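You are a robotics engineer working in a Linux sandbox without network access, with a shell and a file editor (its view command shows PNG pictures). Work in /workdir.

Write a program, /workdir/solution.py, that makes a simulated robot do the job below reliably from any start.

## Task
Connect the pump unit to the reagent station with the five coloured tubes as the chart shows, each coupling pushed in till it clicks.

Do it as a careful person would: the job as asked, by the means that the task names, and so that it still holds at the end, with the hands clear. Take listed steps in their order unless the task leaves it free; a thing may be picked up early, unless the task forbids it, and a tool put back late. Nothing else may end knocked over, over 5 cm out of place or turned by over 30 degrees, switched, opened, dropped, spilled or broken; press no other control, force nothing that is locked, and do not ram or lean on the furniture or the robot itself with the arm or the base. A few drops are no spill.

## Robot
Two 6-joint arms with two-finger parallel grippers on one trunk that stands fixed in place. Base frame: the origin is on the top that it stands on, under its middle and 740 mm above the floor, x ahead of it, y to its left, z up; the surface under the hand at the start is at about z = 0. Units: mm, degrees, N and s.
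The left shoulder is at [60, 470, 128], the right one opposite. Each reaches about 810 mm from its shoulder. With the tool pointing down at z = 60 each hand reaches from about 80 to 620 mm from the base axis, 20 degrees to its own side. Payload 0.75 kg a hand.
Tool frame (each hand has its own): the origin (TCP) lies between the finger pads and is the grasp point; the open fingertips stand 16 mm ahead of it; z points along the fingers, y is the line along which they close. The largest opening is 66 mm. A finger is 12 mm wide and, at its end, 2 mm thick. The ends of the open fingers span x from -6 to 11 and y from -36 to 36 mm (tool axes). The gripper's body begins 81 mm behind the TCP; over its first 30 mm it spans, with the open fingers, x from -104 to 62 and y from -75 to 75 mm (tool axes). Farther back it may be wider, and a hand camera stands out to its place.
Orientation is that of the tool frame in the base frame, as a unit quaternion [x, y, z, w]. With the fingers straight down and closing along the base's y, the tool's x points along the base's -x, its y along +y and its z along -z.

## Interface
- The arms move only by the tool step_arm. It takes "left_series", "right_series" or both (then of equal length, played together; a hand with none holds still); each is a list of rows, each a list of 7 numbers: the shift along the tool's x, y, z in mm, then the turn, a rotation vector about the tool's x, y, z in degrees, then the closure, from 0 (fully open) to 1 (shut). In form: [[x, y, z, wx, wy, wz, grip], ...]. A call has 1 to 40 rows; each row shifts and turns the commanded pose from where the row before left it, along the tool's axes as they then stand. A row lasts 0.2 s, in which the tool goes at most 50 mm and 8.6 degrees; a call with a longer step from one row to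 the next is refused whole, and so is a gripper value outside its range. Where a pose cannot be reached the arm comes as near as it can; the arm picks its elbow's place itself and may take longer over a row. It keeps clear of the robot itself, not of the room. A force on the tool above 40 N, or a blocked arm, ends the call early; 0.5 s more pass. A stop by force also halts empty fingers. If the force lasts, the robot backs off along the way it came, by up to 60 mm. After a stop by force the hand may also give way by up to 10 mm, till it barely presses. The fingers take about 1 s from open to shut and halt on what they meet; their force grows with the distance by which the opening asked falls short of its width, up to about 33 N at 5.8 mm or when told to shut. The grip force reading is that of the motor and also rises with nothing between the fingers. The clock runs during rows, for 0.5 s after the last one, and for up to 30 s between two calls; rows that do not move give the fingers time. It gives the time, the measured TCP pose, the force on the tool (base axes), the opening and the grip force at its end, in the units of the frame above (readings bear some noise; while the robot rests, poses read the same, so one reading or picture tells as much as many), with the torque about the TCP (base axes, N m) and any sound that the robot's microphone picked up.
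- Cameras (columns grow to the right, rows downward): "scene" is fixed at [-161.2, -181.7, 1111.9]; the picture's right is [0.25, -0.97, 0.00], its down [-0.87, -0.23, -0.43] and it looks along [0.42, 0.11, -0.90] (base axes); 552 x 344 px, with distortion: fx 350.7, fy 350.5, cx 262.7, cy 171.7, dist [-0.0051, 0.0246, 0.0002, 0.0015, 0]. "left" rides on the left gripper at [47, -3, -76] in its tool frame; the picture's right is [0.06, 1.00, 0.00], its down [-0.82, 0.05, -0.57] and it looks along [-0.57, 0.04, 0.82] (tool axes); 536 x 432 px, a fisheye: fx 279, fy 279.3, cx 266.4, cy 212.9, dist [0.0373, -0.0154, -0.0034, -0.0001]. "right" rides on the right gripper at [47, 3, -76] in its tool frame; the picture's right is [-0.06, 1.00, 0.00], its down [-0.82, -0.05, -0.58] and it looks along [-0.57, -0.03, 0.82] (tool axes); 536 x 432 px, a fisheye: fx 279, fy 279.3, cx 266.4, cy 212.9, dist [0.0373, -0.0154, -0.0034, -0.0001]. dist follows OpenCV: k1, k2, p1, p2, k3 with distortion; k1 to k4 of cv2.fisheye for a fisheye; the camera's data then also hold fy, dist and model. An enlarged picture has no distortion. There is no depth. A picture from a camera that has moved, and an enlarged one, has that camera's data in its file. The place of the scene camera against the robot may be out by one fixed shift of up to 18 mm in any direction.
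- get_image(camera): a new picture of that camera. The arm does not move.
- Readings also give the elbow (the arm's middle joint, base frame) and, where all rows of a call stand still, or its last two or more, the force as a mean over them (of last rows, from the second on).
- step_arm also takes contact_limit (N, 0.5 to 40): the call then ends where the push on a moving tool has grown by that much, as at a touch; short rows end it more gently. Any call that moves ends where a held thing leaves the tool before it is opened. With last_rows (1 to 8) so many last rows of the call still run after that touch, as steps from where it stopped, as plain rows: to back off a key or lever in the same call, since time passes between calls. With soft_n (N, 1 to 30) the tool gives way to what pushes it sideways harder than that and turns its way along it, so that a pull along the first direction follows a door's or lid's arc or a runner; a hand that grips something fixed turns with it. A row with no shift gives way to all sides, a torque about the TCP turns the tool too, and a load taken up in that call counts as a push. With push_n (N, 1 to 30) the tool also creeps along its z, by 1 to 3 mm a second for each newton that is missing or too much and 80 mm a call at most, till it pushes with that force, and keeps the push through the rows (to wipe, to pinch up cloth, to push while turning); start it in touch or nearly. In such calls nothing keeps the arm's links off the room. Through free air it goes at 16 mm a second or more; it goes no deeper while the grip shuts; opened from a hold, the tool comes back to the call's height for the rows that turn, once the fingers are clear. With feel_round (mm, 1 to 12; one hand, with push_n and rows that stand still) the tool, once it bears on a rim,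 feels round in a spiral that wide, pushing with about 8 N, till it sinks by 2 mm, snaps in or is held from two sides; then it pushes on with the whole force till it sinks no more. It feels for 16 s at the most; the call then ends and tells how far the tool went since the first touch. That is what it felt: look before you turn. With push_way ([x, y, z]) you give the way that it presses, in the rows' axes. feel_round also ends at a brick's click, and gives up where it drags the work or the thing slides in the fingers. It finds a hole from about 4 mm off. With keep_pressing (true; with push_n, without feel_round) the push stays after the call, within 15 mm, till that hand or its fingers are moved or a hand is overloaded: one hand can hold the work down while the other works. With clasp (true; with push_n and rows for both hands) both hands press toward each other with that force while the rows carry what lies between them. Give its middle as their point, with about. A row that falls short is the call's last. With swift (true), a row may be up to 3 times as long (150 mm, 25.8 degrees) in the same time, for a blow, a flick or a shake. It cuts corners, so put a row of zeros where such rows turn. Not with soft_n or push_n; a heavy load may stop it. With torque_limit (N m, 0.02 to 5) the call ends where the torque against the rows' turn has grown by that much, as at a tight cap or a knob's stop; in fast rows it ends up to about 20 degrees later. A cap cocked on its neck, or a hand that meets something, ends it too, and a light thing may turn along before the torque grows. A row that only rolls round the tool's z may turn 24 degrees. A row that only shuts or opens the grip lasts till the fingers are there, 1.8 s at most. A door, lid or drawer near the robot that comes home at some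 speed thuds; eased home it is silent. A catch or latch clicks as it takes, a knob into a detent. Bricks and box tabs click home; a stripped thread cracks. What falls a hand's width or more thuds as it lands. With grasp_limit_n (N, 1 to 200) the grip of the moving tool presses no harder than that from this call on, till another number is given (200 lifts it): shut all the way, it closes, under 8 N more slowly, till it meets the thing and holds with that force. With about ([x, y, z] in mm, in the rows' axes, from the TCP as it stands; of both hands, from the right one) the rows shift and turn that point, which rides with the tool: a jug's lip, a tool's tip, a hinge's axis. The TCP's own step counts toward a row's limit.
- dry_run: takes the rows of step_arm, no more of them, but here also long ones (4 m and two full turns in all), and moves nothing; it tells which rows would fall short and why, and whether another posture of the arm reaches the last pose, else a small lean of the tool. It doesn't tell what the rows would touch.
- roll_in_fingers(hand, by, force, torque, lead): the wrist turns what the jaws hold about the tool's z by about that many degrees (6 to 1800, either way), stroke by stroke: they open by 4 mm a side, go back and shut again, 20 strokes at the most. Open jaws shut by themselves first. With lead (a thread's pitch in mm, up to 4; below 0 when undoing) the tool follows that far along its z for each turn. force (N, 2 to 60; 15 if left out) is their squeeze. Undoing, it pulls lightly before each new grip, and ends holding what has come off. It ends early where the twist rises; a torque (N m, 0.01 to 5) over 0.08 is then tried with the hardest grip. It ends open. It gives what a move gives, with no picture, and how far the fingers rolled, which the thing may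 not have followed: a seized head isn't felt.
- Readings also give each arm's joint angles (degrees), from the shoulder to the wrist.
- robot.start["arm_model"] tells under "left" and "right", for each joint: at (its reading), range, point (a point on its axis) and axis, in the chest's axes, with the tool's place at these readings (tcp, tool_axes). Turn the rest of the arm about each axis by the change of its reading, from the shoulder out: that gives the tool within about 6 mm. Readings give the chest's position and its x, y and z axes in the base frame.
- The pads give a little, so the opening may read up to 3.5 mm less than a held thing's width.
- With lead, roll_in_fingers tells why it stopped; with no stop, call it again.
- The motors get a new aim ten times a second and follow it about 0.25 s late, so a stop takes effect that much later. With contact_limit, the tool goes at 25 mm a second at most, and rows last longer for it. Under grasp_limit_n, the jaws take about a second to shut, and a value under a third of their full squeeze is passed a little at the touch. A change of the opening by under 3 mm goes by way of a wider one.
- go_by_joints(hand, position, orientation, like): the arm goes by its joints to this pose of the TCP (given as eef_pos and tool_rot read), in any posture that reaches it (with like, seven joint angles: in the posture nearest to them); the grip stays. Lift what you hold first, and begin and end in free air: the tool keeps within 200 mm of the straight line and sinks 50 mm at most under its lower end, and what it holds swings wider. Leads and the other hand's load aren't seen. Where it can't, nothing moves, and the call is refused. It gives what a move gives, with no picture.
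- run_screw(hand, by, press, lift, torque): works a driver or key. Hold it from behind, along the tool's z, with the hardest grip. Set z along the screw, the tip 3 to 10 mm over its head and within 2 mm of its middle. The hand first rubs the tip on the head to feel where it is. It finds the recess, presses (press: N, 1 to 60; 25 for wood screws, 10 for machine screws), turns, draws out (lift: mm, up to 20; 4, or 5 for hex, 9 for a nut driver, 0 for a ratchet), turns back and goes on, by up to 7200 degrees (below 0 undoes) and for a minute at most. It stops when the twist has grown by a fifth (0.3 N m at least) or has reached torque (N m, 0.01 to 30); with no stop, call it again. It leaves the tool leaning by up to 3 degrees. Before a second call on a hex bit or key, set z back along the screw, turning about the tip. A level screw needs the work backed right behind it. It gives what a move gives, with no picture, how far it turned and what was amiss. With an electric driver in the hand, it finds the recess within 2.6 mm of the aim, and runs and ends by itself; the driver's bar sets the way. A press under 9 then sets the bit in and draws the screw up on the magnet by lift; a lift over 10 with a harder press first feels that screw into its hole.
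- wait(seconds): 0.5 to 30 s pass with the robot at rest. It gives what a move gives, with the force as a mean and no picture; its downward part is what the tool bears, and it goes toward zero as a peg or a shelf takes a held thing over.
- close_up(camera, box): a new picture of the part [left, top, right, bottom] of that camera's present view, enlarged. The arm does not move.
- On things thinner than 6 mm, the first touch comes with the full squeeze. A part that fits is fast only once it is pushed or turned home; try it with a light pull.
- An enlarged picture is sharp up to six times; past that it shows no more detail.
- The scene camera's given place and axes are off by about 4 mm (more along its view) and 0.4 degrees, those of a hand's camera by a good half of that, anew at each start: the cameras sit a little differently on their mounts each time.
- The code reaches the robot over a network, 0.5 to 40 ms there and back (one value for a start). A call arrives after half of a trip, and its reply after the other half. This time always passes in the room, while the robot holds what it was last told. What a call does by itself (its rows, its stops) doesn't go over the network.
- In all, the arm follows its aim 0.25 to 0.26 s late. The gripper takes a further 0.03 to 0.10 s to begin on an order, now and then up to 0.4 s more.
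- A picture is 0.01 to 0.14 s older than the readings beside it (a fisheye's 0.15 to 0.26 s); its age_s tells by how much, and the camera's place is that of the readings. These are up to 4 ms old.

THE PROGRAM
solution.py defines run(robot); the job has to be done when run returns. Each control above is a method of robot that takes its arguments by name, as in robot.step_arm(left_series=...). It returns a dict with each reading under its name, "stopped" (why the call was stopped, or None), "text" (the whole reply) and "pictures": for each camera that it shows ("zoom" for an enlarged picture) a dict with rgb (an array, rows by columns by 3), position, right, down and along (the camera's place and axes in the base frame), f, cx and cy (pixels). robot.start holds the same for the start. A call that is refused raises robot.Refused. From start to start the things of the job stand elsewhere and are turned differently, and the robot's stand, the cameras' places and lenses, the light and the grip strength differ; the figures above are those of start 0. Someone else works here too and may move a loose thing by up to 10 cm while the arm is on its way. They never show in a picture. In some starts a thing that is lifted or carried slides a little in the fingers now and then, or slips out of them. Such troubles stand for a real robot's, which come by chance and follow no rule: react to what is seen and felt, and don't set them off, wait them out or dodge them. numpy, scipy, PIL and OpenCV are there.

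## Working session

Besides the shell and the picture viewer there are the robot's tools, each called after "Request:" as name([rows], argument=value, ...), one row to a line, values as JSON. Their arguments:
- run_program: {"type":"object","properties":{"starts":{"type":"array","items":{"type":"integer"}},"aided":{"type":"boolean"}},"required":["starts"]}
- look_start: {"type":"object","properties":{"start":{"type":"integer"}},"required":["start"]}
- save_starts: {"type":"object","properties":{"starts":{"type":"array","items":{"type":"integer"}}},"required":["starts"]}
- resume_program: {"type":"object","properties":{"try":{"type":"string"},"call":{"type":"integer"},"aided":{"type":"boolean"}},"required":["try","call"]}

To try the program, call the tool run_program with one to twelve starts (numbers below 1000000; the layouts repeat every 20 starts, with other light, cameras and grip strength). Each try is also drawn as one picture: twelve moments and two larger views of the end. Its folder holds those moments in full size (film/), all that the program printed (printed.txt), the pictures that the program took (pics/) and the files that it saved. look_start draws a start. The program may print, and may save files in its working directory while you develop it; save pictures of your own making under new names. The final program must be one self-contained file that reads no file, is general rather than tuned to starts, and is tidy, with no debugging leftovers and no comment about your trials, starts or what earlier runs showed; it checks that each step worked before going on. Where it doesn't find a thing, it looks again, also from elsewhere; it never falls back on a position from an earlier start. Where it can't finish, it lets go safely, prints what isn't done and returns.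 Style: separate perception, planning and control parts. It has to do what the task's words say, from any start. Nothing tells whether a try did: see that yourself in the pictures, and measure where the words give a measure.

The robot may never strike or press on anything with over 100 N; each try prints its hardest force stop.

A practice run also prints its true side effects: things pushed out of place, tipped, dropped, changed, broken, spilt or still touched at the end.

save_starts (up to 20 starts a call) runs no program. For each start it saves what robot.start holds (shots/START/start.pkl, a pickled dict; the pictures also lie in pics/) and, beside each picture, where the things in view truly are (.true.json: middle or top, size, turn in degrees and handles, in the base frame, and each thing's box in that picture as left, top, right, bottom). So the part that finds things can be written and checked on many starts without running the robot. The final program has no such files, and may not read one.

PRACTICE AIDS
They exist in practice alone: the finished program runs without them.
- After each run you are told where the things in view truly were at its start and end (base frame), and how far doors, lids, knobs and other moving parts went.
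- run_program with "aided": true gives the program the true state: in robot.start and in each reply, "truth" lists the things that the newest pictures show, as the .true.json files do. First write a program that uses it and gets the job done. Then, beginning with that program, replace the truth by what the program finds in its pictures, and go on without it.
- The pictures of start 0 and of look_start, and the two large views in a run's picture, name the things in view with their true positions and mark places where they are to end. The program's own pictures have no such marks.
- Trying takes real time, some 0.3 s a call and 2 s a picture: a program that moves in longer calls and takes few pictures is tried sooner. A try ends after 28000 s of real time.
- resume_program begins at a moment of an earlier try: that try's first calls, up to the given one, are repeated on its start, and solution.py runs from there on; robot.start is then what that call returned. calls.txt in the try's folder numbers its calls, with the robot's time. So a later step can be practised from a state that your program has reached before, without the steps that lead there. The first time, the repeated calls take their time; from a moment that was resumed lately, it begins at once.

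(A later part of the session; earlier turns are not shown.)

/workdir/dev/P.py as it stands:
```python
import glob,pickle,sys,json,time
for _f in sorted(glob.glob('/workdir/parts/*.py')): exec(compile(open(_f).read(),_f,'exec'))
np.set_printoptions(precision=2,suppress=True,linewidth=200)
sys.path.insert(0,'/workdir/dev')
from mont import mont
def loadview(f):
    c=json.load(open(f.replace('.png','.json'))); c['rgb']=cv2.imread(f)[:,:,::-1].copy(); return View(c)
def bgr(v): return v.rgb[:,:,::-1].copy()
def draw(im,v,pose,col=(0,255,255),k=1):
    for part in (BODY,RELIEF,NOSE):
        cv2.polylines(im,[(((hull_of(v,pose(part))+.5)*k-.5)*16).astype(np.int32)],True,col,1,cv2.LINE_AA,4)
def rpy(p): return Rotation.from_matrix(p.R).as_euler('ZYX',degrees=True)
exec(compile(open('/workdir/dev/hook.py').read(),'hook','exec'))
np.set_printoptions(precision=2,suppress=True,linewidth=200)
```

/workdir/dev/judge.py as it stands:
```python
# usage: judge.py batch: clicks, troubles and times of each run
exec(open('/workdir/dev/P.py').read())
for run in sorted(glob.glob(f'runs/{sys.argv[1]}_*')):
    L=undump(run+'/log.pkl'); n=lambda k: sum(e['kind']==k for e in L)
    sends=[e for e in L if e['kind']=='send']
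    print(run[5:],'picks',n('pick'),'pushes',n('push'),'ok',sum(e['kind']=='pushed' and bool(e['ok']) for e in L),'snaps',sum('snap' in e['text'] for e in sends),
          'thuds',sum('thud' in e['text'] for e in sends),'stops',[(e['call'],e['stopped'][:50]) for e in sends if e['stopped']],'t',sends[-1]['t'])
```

```bash
cd /workdir && cat parts/90_job.py dev/run.py
```

```text
# ---------------------------------------------------------------- the job

ATTEMPTS = 8
HANGING_TUBE = (-40.0, 0.0, 0.0)


class End:
    """One end of a tube: its port, the arm that works it, and where its coupling was last seen."""

    def __init__(self, colour, arm, port, pose):
        self.colour, self.arm, self.port, self.pose = colour, arm, port, pose
        self.other = None
        self.plugged = False
        self.may_hang = False
        self.was_missed = False
        self.failures = 0
        self.shifts = 0
        self.failed_grasps = []
        self.empty_places = []

    def __str__(self):
        return f"the {self.colour} coupling for the {UNIT_OF[self.arm.name]}"

    @property
    def anchor(self):
        return self.other.port.p if self.other.plugged else None

    def may_be(self, fit):
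        """Whether what looks like a coupling of this colour is neither the tube's other end nor a false alarm."""
        other = None if self.other.plugged else self.other.pose
        return (other is None or np.linalg.norm(fit.pose.p - other.p) > 40) and not self.is_false_alarm(fit)

    def is_false_alarm(self, fit):
        return fit.score < CERTAIN_SCORE and self.was_sought_at(fit.pose)

    def was_sought_at(self, pose):
        return any(np.linalg.norm(pose.p - place) < 20 for place in self.empty_places)

    def doubt(self):
        """Give up the pose at which the coupling was thought to lie, so that it has to be found anew."""
        self.empty_places.append(self.pose.p)
        self.pose = None


def assign(ends, poses):
    """Give the open ends of one tube, left before right, the poses found for its couplings (the surest come first)."""
    if len(ends) == 1 or len(poses) > 1:
        for end, pose in zip(ends, sorted(poses[:len(ends)], key=lambda pose: -pose.p[1])):
            end.pose = pose
    elif poses:
        ends[int(poses[0].p[1] < 0)].pose = poses[0]


class Job:
    def __init__(self, robot):
        self.room = Room()
        self.arms = [Arm(robot, name, self.room) for name in UNIT_OF]
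        self.overhead = Overhead(robot)
        self.units = {}
        self.ends = []
        self.tubes = {}

    def prepare(self):
        calibration, faces = survey(self.arms, self.overhead, self.room)
        self.units = calibration.units
        chart = study_chart(self.arms, self.units, faces)
        for colour in COLOURS:
            pair = [End(colour, arm, self.units[name] @ Pose(None, port_place(chart[name][colour])),
                        calibration.couplings.get((colour, arm.side > 0)))
                    for arm, name in zip(self.arms, UNIT_OF.values())]
            pair[0].other, pair[1].other = pair[1], pair[0]
            self.ends += pair
        self.map_tubes(self.overhead.tiles())

    def open_ends(self):
        return [end for end in self.ends if not end.plugged]

    def others(self, end):
        return [other.pose for other in self.open_ends() if other is not end and other.pose is not None]

    def map_tubes(self, views):
        self.tubes = {colour: np.vstack([tube_points(view, colour) for view in views]) for colour in COLOURS}

    def look_from_above(self):
        """Find the tubes and the loose couplings anew with the scene camera; both arms are parked."""
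        views = self.overhead.tiles()
        self.map_tubes(views)
        for colour in COLOURS:
            ends = [end for end in self.open_ends() if end.colour == colour]
            if ends:
                fits = distinct(fit for view in views for fit in
                                CouplingFinder(view, colour).find(in_plain_view(self.room, view), DISTANT_SPREAD))
                assign(ends, [fit.pose for fit in fits if not any(end.is_false_alarm(fit) for end in ends)])

    def grasp_for(self, end, pose):
        return choose_grasp(end.arm, pose, end.port, self.others(end), end.failed_grasps, end.shifts >= 2)

    def from_units(self, pose):
        return min(box.distance(pose.p) for box in self.room.units)

    def would_overhang(self, end):
        """Whether an end, once plugged in, would hang over a loose coupling that lies closer to the units than it."""
        below = [pose for pose in self.others(end) if np.linalg.norm((pose.p - end.port(HANGING_TUBE))[:2]) < 60]
        return any(self.from_units(pose) < self.from_units(end.pose) for pose in below)

    def next_end(self):
        """Couplings close to the units go first, since plugged-in tubes would be in the way of grasping them.

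        One that has not been seen is sought before that. Those that are hemmed in, or have given trouble, wait."""
        def delay(end):
            if end.pose is None:
                return 300.0 * end.was_missed
            grasp, _ = self.grasp_for(end, end.pose)
            if grasp is None:
                return 600.0
            crowded = grasp.crowding(end.pose, self.others(end))
            return self.from_units(end.pose) + 25 * crowded + 250 * self.would_overhang(end)

        waiting = [end for end in self.open_ends() if end.failures < ATTEMPTS]
        return min(waiting, key=lambda end: delay(end) + 40 * end.failures, default=None)

    def seek(self, end):
        end.pose = search(end.arm, end.colour, end.port.p[0], end.may_be)
        end.was_missed = end.may_hang = end.pose is None
        if end.was_missed:
            end.empty_places.clear()
            raise Lost("it was not found")

    def take_up(self, end):
        """Pick a coupling up from the table. Gives the grasp, and whether it can be plugged in from that.

        Where the hand has not seen it before, it comes at it in another way. One that cannot be grasped where it
        lies, or has got away from three grasps in a row, is taken by its tube."""
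        if end.was_sought_at(end.pose):
            end.failed_grasps += filter(None, self.grasp_for(end, end.pose)[:1])
        end.pose, grasp, direct = hover_over(end.arm, end.colour, end.pose, functools.partial(self.grasp_for, end))
        if grasp is None or len(end.failed_grasps) >= 3:
            coupling = end.pose
            end.failed_grasps.clear()
            end.doubt()
            return pick_up_by_tube(end.arm, end.colour, coupling, end.port.p[0]), False
        end.failed_grasps.append(grasp)
        square = pick_up(end.arm, end.colour, grasp, end.pose)
        if square or not direct:
            end.failed_grasps.clear()
        return grasp, direct and square

    def connect(self, end, hanging):
        """Plug one end in; if it cannot be held well for that where it lies, first move it to a better place."""
        arm = end.arm
        for k in range(3):
            grasp, direct = (draw_from_port(arm, end.port), True) if hanging and k == 0 else self.take_up(end)
            end.may_hang = direct
            if direct and plug_in(arm, end.colour, grasp, end.port, end.anchor):
                end.plugged = True
                self.room.add_plug(end.port)
                release(arm, end.port)
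                return
            self.shift(end, grasp)
            end.may_hang = False
        raise Lost("three grasps have not got it into its port")

    def shift(self, end, grasp):
        """Lay the held coupling down where it can be grasped well: by turns near by and in front of its port."""
        arm = end.arm
        check_hold(arm, grasp)
        coupling = arm.pose @ grasp.grip.inv()
        tubes = np.vstack([points for colour, points in self.tubes.items() if colour != end.colour])
        spot = choose_spot(arm, grasp, coupling, end.port, self.others(end), tubes, end.anchor, end.shifts % 2)
        end.shifts += 1
        end.empty_places.clear()
        put_down(arm, grasp, spot, end.anchor)
        end.pose = spot

    def work_on(self, end):
        try:
            hanging, end.may_hang = end.may_hang and self.shows_in_port(end), False
            if hanging or end.pose is not None:
                self.connect(end, hanging)
            else:
                self.seek(end)
            park(end.arm)
        except (Lost, Blocked) as trouble:
            print(f"Trouble with {end}: {trouble}")
            end.failures += 1
            if isinstance(trouble, Unseen):
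                end.doubt()
            retire(end.arm)

    def shows_in_port(self, end):
        """Whether the scene camera, or else a closer look from the hand, shows the coupling in its port."""
        view = self.overhead.look(end.port([(x, y, 0) for x in (-110, 70) for y in (-90, 90)]))
        if is_in_port(view, end.colour, end.port):
            return True
        seen = look_at_port(end.arm, end.colour, end.port)
        retire(end.arm)
        return seen

    def inspect(self):
        """Look at all plugged-in ends; those that have come out are open again. Tells whether all were in place."""
        out = [end for end in self.ends if end.plugged and not self.shows_in_port(end)]
        for end in out:
            print(f"Trouble with {end}: it is no longer in its port")
            end.plugged, end.may_hang, end.pose = False, False, None
            end.failures += 1
            self.room.remove_plug(end.port)
        return not out

    def step(self):
        """Do the next piece of work. Tells whether there was any."""
        end = self.next_end()
        if end:
            self.work_on(end)
        elif self.inspect():
            return False
        if self.open_ends():
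            self.look_from_above()
        return True
def run(robot):
    job = Job(robot)
    try:
        job.prepare()
        while job.step():
            pass
    except (Blocked, robot.Refused) as trouble:
        print(f"The work cannot go on: {trouble}")
        for arm in job.arms:
            with contextlib.suppress(Blocked, robot.Refused):
                retire(arm)
    undone = [str(end) for end in job.open_ends()] if job.ends else ["all five tubes"]
    print("Not connected: " + ", ".join(undone) if undone else "All five tubes are connected.")
```

```bash
cd /workdir && cat parts/80_handling.py
```

```text
# ---------------------------------------------------------------- skills: handling a coupling

SHALLOWEST_HOLD = 3.5
CARRY_HEIGHTS = (70, 125)
LET_GO_HEIGHT = 32.0
GENTLE_STOP = 25.0
LIGHT_GRIP = 10.0
ENTERED, SEATED = 4.5, 14.0
LOOK_GAP, LOOK_DROP = 30.0, 7.0
PUSHES = (5.0, 10.0, 15.0, 20.0, 25.0, 30.0)
CENTRING = 1.5
TEST_PULL, LAST_PUSH = 7.0, 18.0
AIMS = [(0, 0, 0), (0, 0, 0), (0, 0, -1), (0, 0, 1), (0, 1, 0), (0, -1, 0)]
PORT_LOOKS = [((-70, 0, 70), 25), ((-95, 0, 70), 0), ((-70, 35, 70), 25), ((-70, -35, 70), 25)]
SIGHT_LINE = np.array([1.0, 0.0, -0.4])
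NOSE_POINT = np.array([NOSE_TIP, 0.0, 0.0])
COUPLING_POINTS = box_points(COUPLING_LOW, COUPLING_HIGH)


class Lost(Exception):
    """A coupling is not where it was expected, or not in the hand as it should be."""


class Unseen(Lost):
    """A loose coupling does not show where it was expected."""


def in_plain_view(room, view):
    return lambda places: on_open_table(places) & ~room.hides(places, view.pose.p)


def loose_in(view, colour, room):
    return CouplingFinder(view, colour).likely(in_plain_view(room, view))


def loose_near(arm, colour, guess):
    """A close look at a loose coupling: its pose, None if it is not there, or the guess if the fingers hide it."""
    view = arm.look(guess.p, 110)
    finder, allowed = CouplingFinder(view, colour), in_plain_view(arm.room, view)
    seen = finder.near(guess, allowed) or CouplingFinder(view, colour, tangled=True).near(guess, allowed)
    return guess if seen is None and finder.in_sight(guess) < 0.5 else seen


def spot_coupling(arm, colour, guess):
    """Where the hand's camera sees a loose coupling: at the guessed pose, or else anywhere round it."""
    seen = loose_near(arm, colour, guess)
    if seen is not None and seen is not guess:
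        return seen
    near = [fit.pose for fit in loose_in(arm.look(), colour, arm.room) if np.linalg.norm(fit.pose.p - guess.p) < 160]
    if not near:
        raise Unseen("it is not to be seen where it lay")
    return min(near, key=lambda pose: np.linalg.norm(pose.p - guess.p))


def views_round(arm, face):
    """Pictures of the table from one lookout after another; face is how far ahead the units stand."""
    lookouts = [(face - 120, 150, 0, 0), (face - 120, 250, 60, -15), (260, 400, 0, -20), (170, 200, 90, 0),
                (200, 150, 0, -45), (face - 120, 0, 0, 0), (150, 50, 150, 15), (100, 200, 120, -15)]
    for x, y, heading, pitch in lookouts:
        with contextlib.suppress(Blocked):
            arm.travel(own_side(arm, (x, y, 150), heading, pitch), opening=FULL_OPENING)
            yield arm.look()


def search(arm, colour, face, wanted):
    """Look over the table from several places for a loose coupling whose fit is wanted. Gives its pose, or None."""
    fits = (fit for view in views_round(arm, face) for fit in loose_in(view, colour, arm.room))
    return next((fit.pose for fit in fits if wanted(fit)), None)


def differs(a, b, shift, degrees):
    return np.linalg.norm(a.p - b.p) > shift or abs(wrap(a.heading - b.heading)) > degrees


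def hover_over(arm, colour, coupling, choose):
    """Bring the open hand over a coupling, and choose the grasp anew for as long as it is not as it was thought to lie.

    Gives the coupling's pose, the grasp (None if there is none), and whether it can be plugged in from that grasp."""
    for _ in range(4):
        grasp, direct = choose(coupling)
        if grasp is None:
            return coupling, None, False
        arm.travel(grasp.at(coupling, HOVER), opening=grasp.opening)
        planned, coupling = coupling, spot_coupling(arm, colour, coupling)
        if not differs(planned, coupling, 15, 12):
            grasp_now, direct_now = choose(coupling)
            if grasp_now is not None and grasp_now.is_like(grasp) and abs(grasp_now.pitch - grasp.pitch) < 20:
                return coupling, grasp_now, direct_now
            if approach(arm, grasp, coupling, -2.0) is not None and abs(roll_of(coupling) - roll_of(planned)) < 20:
                return coupling, grasp, direct
    raise Lost("it does not keep its place")


def pick_up(arm, colour, grasp, coupling):
    """Come down on a coupling by sight, grip it and lift it. Tells whether it sits squarely in the fingers."""
    arm.move(grasp.at(coupling, 18), speed=90.0, opening=grasp.opening)
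    seen = loose_near(arm, colour, coupling)
    if seen is None or differs(coupling, seen, 8, 10):
        raise Lost("it is no longer where the fingers are coming down")
    shut_on(arm, grasp, seen)
    square = squeeze(arm, grasp)
    arm.move(grasp.at(seen, HOVER), speed=80.0)
    square = square or squeeze(arm, grasp)
    check_hold(arm, grasp)
    return square


def pick_up_by_tube(arm, colour, coupling, face):
    """Lift the tube, with a light grip, close behind a coupling that cannot be grasped itself. Gives the grasp."""
    def hover_at_tube(views):
        for view in views:
            stretches = CouplingFinder(view, colour).stretches(in_plain_view(arm.room, view))
            hold = choose_tube_grasp(arm, stretches, coupling)
            if hold:
                arm.travel(hold[0].at(hold[1], HOVER), opening=hold[0].opening)
                return hold
        raise Lost("neither it nor its tube can be grasped")

    grasp, ahead = hover_at_tube(views_round(arm, face))
    grasp, ahead = hover_at_tube([arm.look(grasp.at(ahead).p, 110)])
    arm.move(grasp.at(ahead, 18), speed=90.0)
    shut_on(arm, grasp, ahead)
    arm.move(grasp.at(ahead, HOVER), speed=80.0)
    check_hold(arm, grasp)
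    return grasp


def shut_on(arm, grasp, coupling):
    """Come down as far as the fingers can, and shut them lightly, as a tube might wedge itself under their tips."""
    arm.settle(grasp.at(coupling, 18), 2.0)
    with contextlib.suppress(Blocked):
        arm.move(grasp.at(coupling), speed=25.0, touching=True, contact_limit=GENTLE_STOP)
        arm.settle(grasp.at(coupling), 1.3, 2, touching=True)
    arm.grip(0, LIGHT_GRIP)
    if arm.opening < grasp.least_width:
        raise Lost("the fingers missed it")


def squeeze(arm, grasp):
    """Grip hard if the coupling sits squarely in the fingers, and tell whether it does.

    Held by its edges or together with a tube, it would shoot out."""
    square = arm.opening < grasp.most_width
    if square:
        arm.grip(0)
    return square


def check_hold(arm, grasp):
    if arm.opening < grasp.least_width:
        raise Lost("it slipped out")


def put_down(arm, grasp, spot, anchor):
    arm.travel(grasp.at(spot, HOVER), CARRY_HEIGHTS, grasp.grip.inv()(COUPLING_POINTS), anchor, speed=130.0)
    check_hold(arm, grasp)
    arm.move(grasp.at(spot, 20), speed=100.0)
    with contextlib.suppress(Blocked):
        arm.move(grasp.at(spot, 4), speed=25.0, touching=True, contact_limit=GENTLE_STOP)
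    arm.grip(30)
    arm.move(grasp.at(spot, HOVER), speed=120.0)


def tool_for(port, held, gap):
    """The tool's pose that puts a held coupling's nose on a port's axis, this far before the face."""
    axis = held.R[:, 0]
    across = unit(np.array([0, 1, 0]) - axis * axis[1])
    squared = Pose(np.column_stack([axis, across, np.cross(axis, across)]), held.p)
    return port @ Pose(None, (-NOSE_TIP - gap, 0, 0)) @ squared.inv()


def nose_in(port, arm, held):
    """Where the nose's tip is in the port's frame; its x is the depth to which it has entered."""
    return (port.inv() @ arm.pose @ held)(NOSE_POINT)


def can_push(arm, port, held):
    """Whether a coupling sits deep and straight enough in the fingers, and leaves the hand room, to be pushed home."""
    pitch = np.degrees(np.arcsin(held.R[2, 0]))
    firm = held.inv()(FINGERTIP)[2] < SHALLOWEST_HOLD and abs(pitch - BEST_PITCH) < 16
    return firm and arm.has_room_at(tool_for(port, held, -SEATED), arm.opening, 0.0)


def take_sight(arm, colour, port, held):
    """See the held coupling and its port in one picture, from a little below so that the one does not hide the other.

    Gives the port's pose and the coupling's in the tool; or None if either does not show, or if the hand
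    cannot push the coupling home as it holds it."""
    for drop in (LOOK_DROP, 2 * LOOK_DROP):
        arm.settle(tool_for(port, held, LOOK_GAP).shifted(-UP * drop), 3.0)
        view = arm.look([port.p, (arm.pose @ held).p], 70)
        coupling = CouplingFinder(view, colour).in_fingers(view.tool @ held)
        if coupling is not None:
            held = view.tool.inv() @ coupling
            seen = refit_port(view, port, finger_hulls(view) + [hull_of(view, coupling(part)) for part in (BODY, NOSE)])
            if seen is not None:
                return (seen, held) if can_push(arm, seen, held) else None
    return None


def line_up(arm, port, held):
    """Bring the nose close before the hole, in short steps that make up for the joints' friction."""
    arm.move(tool_for(port, held, 14), speed=60.0)
    for gap in (7.0, 4.0, 3.5, 3.0, 2.5, 2.0):
        arm.move(tool_for(port, held, gap), speed=30.0)
        if gap < 5 and np.linalg.norm(nose_in(port, arm, held)[1:]) < 0.7:
            break


def push_home(arm, port, held):
    """Push the coupling in with a growing force till it clicks, try it with a light pull, and push once more.

    The hand is steered back to the line on which the nose has entered, since a cocked coupling jams.
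    Tells whether the coupling is fast, and the depth that the nose reached."""
    inward, clicks = port.R[:, 0], arm.clicks
    with contextlib.suppress(Blocked):
        arm.move(tool_for(port, held, -3), speed=25.0, touching=True)
        track = [nose_in(port, arm, held)]
        for force in PUSHES:
            strayed = track[-1] - track[:2][-1]
            q = arm.chain.inverse(arm.pose.shifted(inward * min(5.0, SEATED - track[-1][0])), arm.q)
            arm.press(arm.q if q is None else q, port.p, port.R @ np.r_[force, -CENTRING * strayed[1:]])
            track.append(nose_in(port, arm, held))
            if arm.clicks > clicks or track[-1][0] < (ENTERED if force > PUSHES[0] else 0.5):
                break
    home, depth = arm.q, nose_in(port, arm, held)[0]
    if arm.clicks == clicks:
        return False, depth
    arm.press(home, port.p, -inward * TEST_PULL)
    holds = nose_in(port, arm, held)[0] > depth - 2
    with contextlib.suppress(Blocked):
        arm.press(home, port.p, inward * LAST_PUSH)
        arm.press(arm.q, port.p, np.zeros(3))
    return holds, depth


def plug_in(arm, colour, grasp, port, anchor):
    """Carry the held coupling to its port and push it in till it clicks. Tells whether it did; the hand keeps hold.

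    Where the nose meets the face tells how far off the distances in the picture are; the next aim allows for that."""
    held, misjudged = grasp.held(), 0.0
    arrivals = [tool_for(port, held, LOOK_GAP).shifted(UP * up) for up in (20, 10, 0, -LOOK_DROP)]
    arrival = next((pose for pose in arrivals if arm.has_room_at(pose, arm.opening, 2.0)), arrivals[-1])
    try:
        arm.travel(arrival, CARRY_HEIGHTS, held(COUPLING_POINTS), anchor, speed=150.0)
    except Blocked:
        return False
    for aim in AIMS:
        sight = take_sight(arm, colour, port, held)
        check_hold(arm, grasp)
        if sight is None:
            break
        seen, held = sight
        target = seen @ Pose(None, aim + misjudged * SIGHT_LINE)
        line_up(arm, target, held)
        fast, depth = push_home(arm, target, held)
        if fast:
            return True
        if depth < ENTERED:
            misjudged = np.clip(misjudged + 0.6 * (depth - 1), -4, 3)
        arm.move(tool_for(target, held, 10), speed=60.0)
    arm.withdraw([UP * up - port.R[:, 0] * back for back, up in ((10, 25), (0, 15), (0, 5))], 60.0)
    return False


def release(arm, port):
    arm.grip(32)
    arm.withdraw([UP * up - port.R[:, 0] * back for back, up in ((30, 45), (15, 35), (5, 28), (5, 20))])


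def let_go(arm):
    """Open the fingers. What they hold in the air is first drawn back and lowered, as far as it goes freely."""
    back = arm.pose.shifted(-40 * arm.pose.R[:, 2] * (1, 1, 0))
    low = Pose(back.R, (*back.p[:2], LET_GO_HEIGHT))
    if arm.is_holding and arm.pose.p[2] > LET_GO_HEIGHT + 15 and arm.has_room_at(low, arm.opening, 2.0):
        with contextlib.suppress(Blocked):
            arm.move(back, low, speed=25.0, touching=True, contact_limit=GENTLE_STOP)
    arm.grip(max(32, arm.opening))


def retire(arm):
    """Let go, draw the hand back from wherever it was stopped, and park it."""
    let_go(arm)
    retreats = [(30, 25), (0, 40), (20, 0), (0, 20)]
    for k in range(len(retreats)):
        with contextlib.suppress(Blocked):
            arm.withdraw([UP * up - arm.pose.R[:, 2] * back for back, up in retreats[k:]])
            return park(arm)
    park(arm)


def seat_of(port):
    return port @ Pose(None, (-BODY_HALF[0], 0, 0))


def is_in_port(view, colour, port):
    return CouplingFinder(view, colour).fills(seat_of(port))


def look_at_port(arm, colour, port):
    """Whether the hand's camera shows the coupling in the port from any of several places."""
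    for position, pitch in PORT_LOOKS:
        with contextlib.suppress(Blocked):
            arm.travel(port @ hand_pose(position, 0, pitch), opening=FULL_OPENING)
            if is_in_port(arm.look(seat_of(port).p, 70), colour, port):
                return True
    return False


def draw_from_port(arm, port):
    """Grasp a coupling that hangs in its port without being fast, and draw it out. Gives the grasp."""
    coupling, grasp = seat_of(port) @ Pose(None, (-5, 0, 0)), Grasp(BEST_PITCH, 0, False, 34)
    arm.travel(grasp.at(coupling, 25), opening=grasp.opening)
    shut_on(arm, grasp, coupling)
    arm.grip(0)
    arm.move(arm.pose.shifted(-25 * port.R[:, 0]), speed=25.0, touching=True, contact_limit=GENTLE_STOP)
    check_hold(arm, grasp)
    return grasp
```

```bash
cd /workdir && cat parts/54_grasps.py dev/hook.py dev/main.py
```

```text
# ---------------------------------------------------------------- planning: grasps

HOVER = 55.0
BEST_PITCH = 38
LEAST_PLUG_PITCH = 30
ON_BODY, ON_RELIEF = -1.0, -21.0
TUBE_GRASPS = (45.0, 200.0)
SHIFT_COST = 25.0
LEAST_MOVE = 35.0
TUBE_GAP = 28.0
EASY_SPIN = 155.0
COUPLING_LOW, COUPLING_HIGH = (RELIEF_END, -8, -8), (NOSE_TIP, 8, 8)


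def upright(coupling):
    """The coupling's pose without any roll about its axis, and with its slope kept within bounds."""
    slope = np.clip(np.degrees(np.arcsin(coupling.R[2, 0])), -15, 15)
    return Pose(turn("z", coupling.heading) @ turn("y", -slope), coupling.p)


class Grasp:
    """A way to hold a coupling by the sides of its body or, where there is no room for that, farther back along it.

    The fingers lean toward the nose by pitch and round the coupling's axis by roll; a flipped hand has its camera
    over the nose. Only a hand that leans well toward the nose fits in front of a port."""

    def __init__(self, pitch, roll, flipped, opening, along=ON_BODY):
        self.pitch, self.roll, self.flipped, self.opening, self.along = pitch, roll, flipped, opening, along
        self.can_plug = pitch >= LEAST_PLUG_PITCH and not flipped and along == ON_BODY
        self.least_width, self.most_width = (12.0, 17.5) if along == ON_BODY else (3.0, 10.5)
        self.hand = hand_points(opening)
        self.way_out = turn("x", roll) @ UP
        R = hand_pose((0, 0, 0), 0, pitch, roll).R @ turn("z", 180 * flipped)
        grip = Pose(R, np.array([along, 0, -0.5]) - R @ FINGERTIP)
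        self.rise = max(0.0, 1 - BODY_HALF[2] - grip(self.hand)[:, 2].min())
        self.grip = grip.shifted(UP * self.rise)
        self.cost = (0.2 * abs(roll) + 0.1 * abs(pitch - BEST_PITCH) + 2 * flipped - 0.1 * opening + self.rise
                     + SHIFT_COST * (not self.can_plug) + 10 * (along == ON_RELIEF))

    def at(self, coupling, height=0.0):
        return upright(coupling) @ self.grip.shifted(self.way_out * height)

    def is_like(self, other):
        return (self.flipped, self.along) == (other.flipped, other.along) and abs(self.roll - other.roll) < 15

    def crowding(self, coupling, others):
        return crowding(self.at(coupling)(self.hand), others, 4.0)

    def held(self):
        """The coupling's pose in the tool's frame once the pads have squared it up."""
        return Grasp(self.pitch, 0, self.flipped, self.opening).grip.inv()


def all_grasps():
    rolls = (0, 10, -10, 20, -20, 30, -30, 38, -38)
    ways = [*itertools.product((38, 30, 15, 0, -15), rolls, (False, True), [25]),
            *itertools.product((30, 15, 0), rolls, (False, True), (20, 15), [ON_RELIEF])]
    return sorted((grasp for grasp in itertools.starmap(Grasp, ways) if grasp.rise < 3), key=lambda grasp: grasp.cost)


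GRASPS = all_grasps()


def approach(arm, grasp, coupling, margin):
    """The joint angles at the grasp, if the arm can come down to it with this clearance; else None."""
    if arm.room.distance(grasp.at(coupling)(grasp.hand)).min() < margin:
        return None
    above = postures(arm.chain, grasp.at(coupling, HOVER))
    way = above is not None and straight(arm.chain, above, grasp.at(coupling))
    return way[-1] if way and all(arm.room.clearance(arm.chain, q, grasp.hand) >= margin for q in way) else None


def turns_short_way(arm, q, grasp, coupling, port):
    """Whether the wrist can turn a coupling to its port without winding the tube round the hand."""
    there = postures(arm.chain, port @ Pose(None, (-50, 0, 0)) @ grasp.held().inv())
    if there is None:
        return False
    turned = arm.side * ((there[5] - q[5]) - (there[0] - q[0]))
    return abs(turned - wrap(port.heading - coupling.heading)) < 150


def crowding(points, others, margin):
    """How far the points reach into this margin round the other couplings."""
    return sum(max(0.0, margin - Box(other, COUPLING_LOW, COUPLING_HIGH).distance(points).min()) for other in others)


def choose_grasp(arm, coupling, port, others, failed, may_wind):
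    """The best grasp of a coupling (None if there is none), and whether it can be plugged in from that grasp.

    Grasps count as worse if they are like the failed ones, if their pads would meet the body's edges and not its
    sides, or if they leave the wrist no room to turn the coupling toward its port."""
    best, least = (None, False), np.inf
    spin = arm.side * np.clip(wrap(port.heading - coupling.heading), -100, 100)
    for grasp in GRASPS:
        askew = abs((roll_of(coupling) - grasp.roll + 45) % 90 - 45) * (grasp.along == ON_BODY)
        cost = grasp.cost + 0.3 * max(0.0, askew - 12) + 0.3 * max(0.0, askew - 25)
        cost += 6 * sum(map(grasp.is_like, failed))
        q = approach(arm, grasp, coupling, -1.0) if cost < least else None
        if q is not None:
            direct = grasp.can_plug and (may_wind or turns_short_way(arm, q, grasp, coupling, port))
            tight = max(0.0, 7 - arm.room.clearance(arm.chain, q, grasp.hand))
            cost += 0.7 * tight**2 + 3 * grasp.crowding(coupling, others)
            if not direct:
                cost += SHIFT_COST * grasp.can_plug + 0.1 * max(0.0, abs(q[5] + spin) - EASY_SPIN)
            if cost < least:
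                best, least = (grasp, direct), cost
    return best


def choose_tube_grasp(arm, stretches, coupling):
    """A grasp of the stretch of tube that is nearest to a coupling and has plenty of room; or None.

    With it comes the pose that the coupling would have if the tube ran straight on from there."""
    for stretch in sorted(stretches, key=lambda stretch: np.linalg.norm(stretch.p - coupling.p)):
        way = stretch.inv()(coupling.p)
        behind = np.linalg.norm(way)
        ahead = stretch @ level(0, 0, 1, 180 * (way[0] < 0)) @ Pose(None, (behind, 0, 0))
        for pitch, flipped in itertools.product((0, 15, -15), (False, True)):
            grasp = Grasp(pitch, 0, flipped, 20, -behind)
            if TUBE_GRASPS[0] < behind < TUBE_GRASPS[1] and approach(arm, grasp, ahead, 10.0) is not None:
                return grasp, ahead
    return None


def can_plug_from(arm, coupling, port):
    """Whether the easiest grasp has plenty of room at a coupling, and can take it from there to its port."""
    q = approach(arm, GRASPS[0], coupling, 15.0)
    return q is not None and abs(q[5]) < EASY_SPIN and turns_short_way(arm, q, GRASPS[0], coupling, port)


def choose_spot(arm, grasp, coupling, port, others, tubes, anchor, share):
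    """A place to which this grasp can take a coupling and where it can be grasped for plugging in; else right below.

    It is sought round the point that lies this share of the way to the front of the port, and away from the points
    of the other tubes. The coupling is only turned toward its port, and it must still do if its tube swings it back
    half of the way."""
    middle = coupling.p + share * (port((-100, 0, 0)) - coupling.p)
    to_port = wrap(port.heading - coupling.heading)
    steps = np.arange(-180, 181, 20)
    swings = [np.sign(to_port) * swing for swing in (0, 20, 45, 70, 100, 130) if swing < abs(to_port) + 20]
    moves = np.array(list(itertools.product(steps, steps, swings)))
    spots = [level(middle[0] + dx, middle[1] + dy, BODY_HALF[2], coupling.heading + swing) for dx, dy, swing in moves]
    gaps, _ = KDTree(tubes).query([spot([(x, 0, 0) for x in (-50, -25, 0, 25)]) for spot in spots])
    costs = np.hypot(*moves.T[:2]) + np.abs(moves[:, 2] - share * to_port) + 1.5 * np.maximum(TUBE_GAP - gaps, 0).sum(1)
    for k in np.argsort(costs):
        spot, swing = spots[k], moves[k, 2]
        if np.linalg.norm((spot.p - coupling.p)[:2]) < LEAST_MOVE or arm.room.distance(spot.p) < 80:
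            continue
        if anchor is not None and np.linalg.norm(spot.p - anchor) > LEASH:
            continue
        if crowding(spot(box_points((-45, -18, 0), (35, 18, 1), 9)), others, 8.0):
            continue
        if all(can_plug_from(arm, spot @ Pose(turn("z", -back)), port) for back in {0, swing / 2}):
            down = approach(arm, grasp, spot, 8.0)
            if down is not None and abs(down[5] - arm.q[5]) < 150:
                return spot
    return level(*coupling.p[:2], BODY_HALF[2], coupling.heading)
# ---- development hooks
import copy, pickle, os, time, json, io, base64, zlib
np.set_printoptions(precision=1, suppress=True, linewidth=200)
LOG = []
class Counted:
    def __init__(self, robot, calls=0): self.robot, self.calls, self.start, self.Refused = robot, calls, robot.start, robot.Refused
    def __getattr__(self, name):
        def call(**k):
            self.calls += 1; r = getattr(self.robot, name)(**k); self.last = r; return r
        return call
class _P(pickle.Pickler):
    light = False
    def persistent_id(self, o):
        if isinstance(o, Counted): return 'ROBOT'
        if isinstance(o, type) and o.__module__ == Pose.__module__: return o.__name__
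        if self.light and isinstance(o, np.ndarray) and o.dtype == np.uint8 and o.ndim == 3: return 'NONE'
class _U(pickle.Unpickler):
    robot = None
    def persistent_load(self, i): return self.robot if i == 'ROBOT' else None if i == 'NONE' else globals()[i]
def note(kind, **k): LOG.append(dict(kind=kind, **k))
def dump():
    with open('log.pkl', 'wb') as f: _P(f).dump(LOG)
def undump(f): return _U(open(f, 'rb')).load()
def checkpoint(robot, state, name='', quiet=False):
    with open(f'ck_{robot.calls}.pkl', 'wb') as f:
        p = _P(f); p.light = True; p.dump(state)
    if not quiet: print('checkpoint', robot.calls, name)
def restore(robot):
    Arm.adrift = False; End.shifts = 0; Arm.clicks = 0; End.was_missed = False; End.may_hang = False
    u = _U(io.BytesIO(zlib.decompress(base64.b64decode(STATE)))); u.robot = robot; robot.calls = STATE_CALL
    return u.load()
def truth_of(r):
    T = r.get('truth', []); return T['things'] if isinstance(T, dict) else T
_look, _send, _olook = Arm.look, Arm.send, Overhead.look
def look(self, *a, **k):
    v = _look(self, *a, **k); note('view', arm=self.name, view=copy.copy(v), call=self.robot.calls, truth=truth_of(self.robot.last)); return v
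def olook(self, *a, **k):
    v = _olook(self, *a, **k); note('view', arm=None, view=copy.copy(v), call=self.robot.calls, truth=truth_of(self.robot.last)); return v
def send(self, rows, **k):
    try: return _send(self, rows, **k)
    finally:
        r = getattr(self.robot, 'last', None)
        if r and 't' in r: note('send', arm=self.name, rows=len(rows), command=self.command, pose=self.pose, read=self.read, angles=self.angles, t=r['t'],
         text=extra(r), stopped=r.get('stopped'), force=np.array(r[self.name + '_wrist_force']), torque=np.array(r[self.name + '_wrist_torque']), opening=self.opening, closure=self.closure, call=self.robot.calls, sag=self.trim)
Arm.look, Arm.send, Overhead.look = look, send, olook
_ph, _pu, _ho, _rp, _near, _inf = push_home, pick_up, hover_over, refit_port, CouplingFinder.near, CouplingFinder.in_fingers
def push_home(arm, port, held):
    note('push', port=port, held=held); r = _ph(arm, port, held); note('pushed', ok=r[0]); return r
def hover_over(arm, colour, coupling, *a):
    note('pick', arm=arm.name, colour=colour, pose=coupling, call=arm.robot.calls)
    p, g, d = _ho(arm, colour, coupling, *a); note('chosen', grasp=(g.pitch, g.roll, int(g.flipped), g.opening, int(g.along)) if g else (0, 0, 0, 0, -99), direct=d, pose=p); return p, g, d
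def pick_up(arm, *a):
    r = _pu(arm, *a); note('picked', width=arm.opening); return r
def refit_port(*a):
    p = _rp(*a); note('ring' if p else 'noring', pose=p, args=a[1:]); return p
def near(self, guess, allowed):
    p = _near(self, guess, allowed); note('fit' if p else 'nofit', pose=p, args=(self.colour, [guess], (12,))); return p
def in_fingers(self, guess):
    p = _inf(self, guess); note('fit' if p else 'nofit', pose=p, args=(self.colour, [guess], (5,))); return p
CouplingFinder.near, CouplingFinder.in_fingers = near, in_fingers
View.__getstate__ = lambda self: {k: v for k, v in self.__dict__.items() if k != 'paint'}
def rpy(p): return Rotation.from_matrix(p.R).as_euler('ZYX', degrees=True)
def show(p): return f'{p.p} {rpy(p)}'
def extra(r):
    return ' | '.join(l for l in r['text'].split('\n') if l.strip() and not l.startswith(('t:', 'left_', 'right_', 'chest', 'head pan', 'left joints allow', 'right joints allow')))

_so = step_out
def step_out(room, chain, q, hand):
    r = _so(room, chain, q, hand)
    if r is not q: note('stepout', at=chain.forward(q).p, by=chain.forward(r).p - chain.forward(q).p, c=(room.clearance(chain, q, hand), room.clearance(chain, r, hand)))
    return r
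def run(robot):
    robot = Counted(robot)
    try:
        if 'STATE' in globals(): job = restore(robot)
        else:
            job = Job(robot); job.prepare(); note('job', units=job.units, offsets=[a.offsets for a in job.arms], camera=[a.camera for a in job.arms], ends=[(e.colour, e.arm.name, e.port, e.pose) for e in job.ends])
        for k in range(globals().get('STEPS', 99)):
            checkpoint(robot, job, quiet=True)
            if not job.step(): break
        print('open:', [str(e) for e in job.open_ends()])
    finally:
        dump()
```

```bash
cd /workdir && python3 -c "
import numpy as np
from scipy.spatial import KDTree
print(KDTree(np.zeros((0,3))).query([[[0,0,0],[1,1,1]]]))
" ; grep -n "def tube_points" -A14 parts/*.py | cut -c1-150; cat parts/00_head.py; dev/build.sh dev/hook.py dev/main.py; wc -l solution.py
```

```text
(array([[inf, inf]]), array([[0, 0]]))
parts/20_coupling.py:213:def tube_points(view, colour):
parts/20_coupling.py-214-    """Points of the table that a picture from above shows covered by this colour."""
parts/20_coupling.py-215-    covered = view.paint.tint(colour)[::3, ::3, 0] > (0.9 if colour == "black" else 0.45)
parts/20_coupling.py-216-    return view.at_height(3 * np.argwhere(covered)[:, ::-1], BODY_HALF[2])
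parts/20_coupling.py-217-
parts/20_coupling.py-218-
parts/20_coupling.py-219-def distinct(fits):
parts/20_coupling.py-220-    """The fits without repeats, the best first."""
parts/20_coupling.py-221-    kept = []
parts/20_coupling.py-222-    for fit in sorted(fits, key=lambda f: -f.score):
parts/20_coupling.py-223-        if all(np.linalg.norm(fit.pose.p - other.pose.p) > 20 for other in kept):
parts/20_coupling.py-224-            kept.append(fit)
parts/20_coupling.py-225-    return kept
"""Connect the pump unit to the reagent station with five coloured tubes, as the chart shows."""

import contextlib
import functools
import itertools

import cv2
import numpy as np
from scipy.optimize import least_squares
from scipy.spatial import KDTree
from scipy.spatial.transform import Rotation
2148 solution.py
```

Request:
run_program(starts=[229,231,249,251,247])

```text
start 229: the program ran to its end; ended at 786 s after 445 calls; force stops 0; side effects: none; picture: runs/039_start229/film.png
truly, at the start (base frame, mm): blue tube middle [268.0, 58.0, 5.0]; blue coupling middle [296.0, 344.0, 8.0], turned -6.0 degrees; blue coupling middle [190.0, -216.0, 8.0], turned 155.0 degrees; green tube middle [218.0, -135.0, 4.0]; green coupling middle [229.0, 152.0, 8.0], turned 29.0 degrees; green coupling middle [229.0, -422.0, 8.0], turned -87.0 degrees; red tube middle [208.0, 64.0, 4.0]; red coupling middle [157.0, 347.0, 8.0], turned 134.0 degrees; red coupling middle [265.0, -218.0, 9.0], turned -75.0 degrees; yellow tube middle [70.0, -12.0, 3.0]; yellow coupling middle [114.0, 271.0, 8.0], turned 69.0 degrees; yellow coupling middle [33.0, -297.0, 8.0], turned -34.0 degrees; black tube middle [92.0, 60.0, 4.0]; black coupling middle [13.0, 336.0, 8.0],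 turned -47.0 degrees; black coupling middle [146.0, -222.0, 8.0], turned -56.0 degrees
truly, at the end (base frame, mm): blue tube middle [224.0, -65.0, 30.0]; blue coupling middle [298.0, 110.0, 60.0], turned -90.0 degrees; blue coupling middle [298.0, -102.0, 60.0], turned -106.0 degrees; green tube middle [189.0, 23.0, 29.0]; green coupling middle [298.0, 218.0, 60.0], turned 57.0 degrees; green coupling middle [297.0, -156.0, 60.0], turned 99.0 degrees; red tube middle [178.0, -71.0, 32.0]; red coupling middle [298.0, 2.0, 60.0], turned 80.0 degrees; red coupling middle [298.0, -210.0, 60.0], turned -133.0 degrees; yellow tube middle [194.0, -49.0, 39.0]; yellow coupling middle [298.0, 164.0, 60.0], turned 13.0 degrees; yellow coupling middle [298.0, -264.0, 60.0], turned -124.0 degrees; black tube middle [183.0, -132.0, 27.0]; black coupling middle [298.0, 56.0, 60.0], turned 80.0 degrees; black coupling middle [298.0, -318.0, 60.0], turned -128.0 degrees
open: []

start 231: the program ran to its end; ended at 742 s after 443 calls; force stops 0; side effects: none; picture: runs/039_start231/film.png
truly, at the start (base frame, mm): blue tube middle [290.0, -81.0, 3.0]; blue coupling middle [251.0, 204.0, 8.0], turned -84.0 degrees; blue coupling middle [330.0, -366.0, 8.0], turned -94.0 degrees; green tube middle [197.0, -102.0, 3.0]; green coupling middle [158.0, 183.0, 8.0], turned -30.0 degrees; green coupling middle [239.0, -386.0, 8.0], turned -90.0 degrees; red tube middle [315.0, 2.0, 3.0]; red coupling middle [298.0, 289.0, 8.0], turned -42.0 degrees; red coupling middle [332.0, -286.0, 8.0], turned -43.0 degrees; yellow tube middle [107.0, 51.0, 3.0]; yellow coupling middle [140.0, 337.0, 8.0], turned -71.0 degrees; yellow coupling middle [74.0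, -235.0, 8.0], turned -114.0 degrees; black tube middle [222.0, 47.0, 3.0]; black coupling middle [223.0, 335.0, 8.0], turned 30.0 degrees; black coupling middle [226.0, -241.0, 8.0], turned 101.0 degrees
truly, at the end (base frame, mm): blue tube middle [228.0, 17.0, 28.0]; blue coupling middle [348.0, 160.0, 60.0], turned 68.0 degrees; blue coupling middle [348.0, -52.0, 60.0], turned 120.0 degrees; green tube middle [235.0, 76.0, 30.0]; green coupling middle [348.0, 268.0, 60.0], turned 78.0 degrees; green coupling middle [348.0, -106.0, 60.0], turned 110.0 degrees; red tube middle [232.0, -18.0, 25.0]; red coupling middle [348.0, 52.0, 60.0], turned 65.0 degrees; red coupling middle [348.0, -160.0, 60.0], turned -133.0 degrees; yellow tube middle [249.0, 10.0, 39.0]; yellow coupling middle [348.0, 214.0, 60.0], turned 55.0 degrees; yellow coupling middle [348.0, -213.0, 60.0], turned -87.0 degrees; black tube middle [230.0, -75.0, 31.0]; black coupling middle [348.0, 106.0, 60.0], turned 93.0 degrees; black coupling middle [348.0, -268.0, 60.0], turned -145.0 degrees
open: []

start 249: the program ran to its end; ended at 844 s after 507 calls; force stops 0; side effects: none; picture: runs/039_start249/film.png
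truly, at the start (base frame, mm): blue tube middle [268.0, 58.0, 5.0]; blue coupling middle [296.0, 344.0, 8.0], turned -6.0 degrees; blue coupling middle [190.0, -216.0, 8.0], turned 155.0 degrees; green tube middle [218.0, -135.0, 4.0]; green coupling middle [229.0, 152.0, 8.0], turned 29.0 degrees; green coupling middle [229.0, -422.0, 8.0], turned -87.0 degrees; red tube middle [208.0, 64.0, 4.0]; red coupling middle [157.0, 347.0, 8.0], turned 134.0 degrees; red coupling middle [265.0, -218.0, 9.0], turned -75.0 degrees; yellow tube middle [70.0, -12.0, 3.0]; yellow coupling middle [114.0, 271.0, 8.0], turned 69.0 degrees; yellow coupling middle [33.0, -297.0, 8.0], turned -34.0 degrees; black tube middle [92.0, 60.0, 4.0]; black coupling middle [13.0, 336.0, 8.0], turned -47.0 degrees; black coupling middle [146.0, -222.0, 8.0], turned -56.0 degrees
truly, at the end (base frame, mm): blue tube middle [192.0, 50.0, 26.0]; blue coupling middle [298.0, 110.0, 60.0], turned -90.0 degrees; blue coupling middle [298.0, -102.0, 60.0], turned -121.0 degrees; green tube middle [189.0, 26.0, 25.0]; green coupling middle [298.0, 218.0, 60.0], turned 1.0 degrees; green coupling middle [298.0, -156.0, 60.0], turned 141.0 degrees; red tube middle [167.0, -82.0, 24.0]; red coupling middle [298.0, 2.0, 60.0], turned 33.0 degrees; red coupling middle [298.0, -210.0, 60.0], turned 175.0 degrees; yellow tube middle [199.0, -49.0, 40.0]; yellow coupling middle [298.0, 164.0, 60.0], turned -70.0 degrees; yellow coupling middle [298.0, -264.0, 60.0], turned -135.0 degrees; black tube middle [208.0, -131.0, 54.0]; black coupling middle [298.0, 56.0, 60.0], turned -22.0 degrees; black coupling middle [294.0, -318.0, 60.0], turned -92.0 degrees
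Trouble with the yellow coupling for the station: it is not to be seen where it lay
Trouble with the yellow coupling for the station: three grasps have not got it into its port
open: []

start 251: the program ran to its end; ended at 701 s after 453 calls; force stops 0; side effects: none; picture: runs/039_start251/film.png
truly, at the start (base frame, mm): blue tube middle [290.0, -81.0, 3.0]; blue coupling middle [251.0, 204.0, 8.0], turned -84.0 degrees; blue coupling middle [330.0, -366.0, 8.0], turned -94.0 degrees; green tube middle [197.0, -102.0, 3.0]; green coupling middle [158.0, 183.0, 8.0], turned -30.0 degrees; green coupling middle [239.0, -386.0, 8.0], turned -90.0 degrees; red tube middle [315.0, 2.0, 3.0]; red coupling middle [298.0, 289.0, 8.0], turned -42.0 degrees; red coupling middle [332.0, -286.0, 8.0], turned -43.0 degrees; yellow tube middle [107.0, 51.0, 3.0]; yellow coupling middle [140.0, 337.0, 8.0], turned -71.0 degrees; yellow coupling middle [74.0, -235.0, 8.0], turned -114.0 degrees; black tube middle [222.0, 47.0, 3.0]; black coupling middle [223.0, 335.0, 8.0], turned 30.0 degrees; black coupling middle [226.0, -241.0, 8.0], turned 101.0 degrees
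truly, at the end (base frame, mm): blue tube middle [218.0, 35.0, 25.0]; blue coupling middle [348.0, 160.0, 60.0], turned -43.0 degrees; blue coupling middle [348.0, -52.0, 60.0], turned -169.0 degrees; green tube middle [233.0, 76.0, 32.0]; green coupling middle [348.0, 268.0, 60.0], turned 71.0 degrees; green coupling middle [348.0, -106.0, 60.0], turned 69.0 degrees; red tube middle [223.0, -13.0, 25.0]; red coupling middle [348.0, 52.0, 60.0], turned -51.0 degrees; red coupling middle [348.0, -160.0, 60.0], turned -176.0 degrees; yellow tube middle [249.0, 0.0, 40.0]; yellow coupling middle [348.0, 214.0, 60.0], turned 40.0 degrees; yellow coupling middle [348.0, -214.0, 60.0], turned -69.0 degrees; black tube middle [231.0, -82.0, 33.0]; black coupling middle [348.0, 106.0, 60.0], turned -142.0 degrees; black coupling middle [348.0, -268.0, 60.0], turned -101.0 degrees
open: []

start 247: the program ran to its end; ended at 684 s after 495 calls; force stops 0; side effects: none; picture: runs/039_start247/film.png
truly, at the start (base frame, mm): blue tube middle [241.0, 41.0, 3.0]; blue coupling middle [212.0, 327.0, 8.0], turned -84.0 degrees; blue coupling middle [270.0, -246.0, 8.0], turned -92.0 degrees; green tube middle [162.0, 22.0, 3.0]; green coupling middle [161.0, 310.0, 8.0], turned -62.0 degrees; green coupling middle [162.0, -266.0, 8.0], turned -69.0 degrees; red tube middle [307.0, 17.0, 7.0]; red coupling middle [323.0, 303.0, 8.0], turned 172.0 degrees; red coupling middle [346.0, -267.0, 8.0], turned 10.0 degrees; yellow tube middle [77.0, 24.0, 3.0]; yellow coupling middle [101.0, 311.0, 8.0], turned -69.0 degrees; yellow coupling middle [53.0, -263.0, 8.0], turned -112.0 degrees; black tube middle [323.0, -59.0, 3.0]; black coupling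 middle [342.0, 227.0, 8.0], turned 33.0 degrees; black coupling middle [317.0, -345.0, 8.0], turned -121.0 degrees
truly, at the end (base frame, mm): blue tube middle [209.0, 10.0, 25.0]; blue coupling middle [348.0, 110.0, 60.0], turned 47.0 degrees; blue coupling middle [348.0, -102.0, 60.0], turned -127.0 degrees; green tube middle [231.0, 30.0, 35.0]; green coupling middle [348.0, 218.0, 60.0], turned 91.0 degrees; green coupling middle [348.0, -156.0, 60.0], turned -122.0 degrees; red tube middle [230.0, -52.0, 29.0]; red coupling middle [348.0, 2.0, 60.0], turned 89.0 degrees; red coupling middle [347.0, -210.0, 60.0], turned 89.0 degrees; yellow tube middle [247.0, -49.0, 44.0]; yellow coupling middle [348.0, 164.0, 60.0], turned 72.0 degrees; yellow coupling middle [348.0, -264.0, 60.0], turned -21.0 degrees; black tube middle [231.0, -135.0, 29.0]; black coupling middle [348.0, 56.0, 60.0], turned 58.0 degrees; black coupling middle [348.0, -318.0, 60.0], turned -126.0 degrees
Trouble with the red coupling for the pump: stopped in row 4 (left hand): the held thing left the tool; the commanded pose is now the measured one
open: []
```

```bash
cd /workdir && python3 dev/judge.py 039 2>&1 | tail -12; python3 dev/story.py runs/039_start249 | cut -c1-200 | tail -60; ls runs/039_start249
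```

```text
039_start229 picks 12 pushes 13 ok 10 snaps 10 thuds 0 stops [] t 785.5
039_start231 picks 14 pushes 10 ok 10 snaps 10 thuds 0 stops [] t 741.6
039_start247 picks 16 pushes 11 ok 10 snaps 10 thuds 0 stops [(102, 'stopped in row 4 (left hand): the held thing left ')] t 683.7
039_start249 picks 18 pushes 10 ok 10 snaps 10 thuds 0 stops [] t 843.6
039_start251 picks 15 pushes 11 ok 10 snaps 10 thuds 0 stops [] t 700.3

#45 r red [260 -220 -76] -> [261 -218 9 / -75 2 1] (15, 10, 0, 25, -1) shift w14.9
#58 r red [193 -303 -55] -> [192 -317 8 / -71 -1 0] (38, 0, 0, 25, -1) D w14.9 | *14.1 ok
#92 l green [219 142 70] -> [220 143 9 / 69 2 -1] (38, 0, 0, 25, -1) D w14.8 | *14.1 ok
#126 r green [218 -276 -77] -> [219 -274 9 / -77 0 0] (38, 0, 0, 25, -1) D w15.0 | *13.3 ok
#157 l blue [296 356 85] -> [296 356 8 / 85 -0 -1] (30, -10, 0, 25, -1) D w14.7 | *13.4 ok
#190 l red [172 261 80] -> [172 262 7 / 81 -0 -1] (38, 0, 0, 25, -1) D w14.8 | *15.2 ok
#220 r black [137 -225 -80] -> [138 -226 7 / -80 -1 0] (38, 0, 0, 25, -1) D w15.0 | *13.3 ok
#253 r blue [113 -129 -108] -> [113 -127 10 / -105 7 1] (38, 0, 1, 25, -1) shift w14.7
#267 r blue [210 -114 -35] -> [227 -127 10 / -45 -0 0] (38, 0, 0, 25, -1) D w14.6 | *13.4 ok
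#302 l yellow [110 271 82] -> [111 270 8 / 82 1 -1] (38, 10, 0, 25, -1) D w15.1 | *14.3 ok
#333 l black [39 123 104] -> [40 123 8 / 104 1 5] (15, 10, 1, 25, -1) shift w15.0
#347 l black [210 63 33] -> [208 67 11 / 43 15 -1] (38, 0, 0, 25, -1) D w14.7 | *15.2 ok
#378 r yellow [25 -284 -96] -> [27 -282 8 / -96 1 0] (38, -20, 0, 25, -1) D w14.7
#395 r yellow [197 -267 -1] nofit@397 nofit@397
#407 r yellow [179 -275 -54] -> [180 -273 11 / -53 8 -0] (38, 0, 0, 25, -1) D w18.4
#420 r yellow [205 -246 -8] -> [196 -255 11 / -52 6 90] (30, 20, 0, 25, -1) D w15.0
#439 r yellow [158 -228 -0] -> [197 -269 9 / -49 4 -0] (38, 0, 0, 25, -1) D w14.8 nofit@453 nofit@455
#470 r yellow [210 -250 -40] -> [210 -247 12 / -40 8 0] (38, 0, 0, 25, -1) D w14.7 | *12.7 ok
calls.txt
ck_126.pkl
ck_157.pkl
ck_190.pkl
ck_220.pkl
ck_253.pkl
ck_302.pkl
ck_333.pkl
ck_378.pkl
ck_407.pkl
ck_45.pkl
ck_470.pkl
ck_497.pkl
ck_92.pkl
film
film.png
log.pkl
pics
printed.txt
solution.py
```

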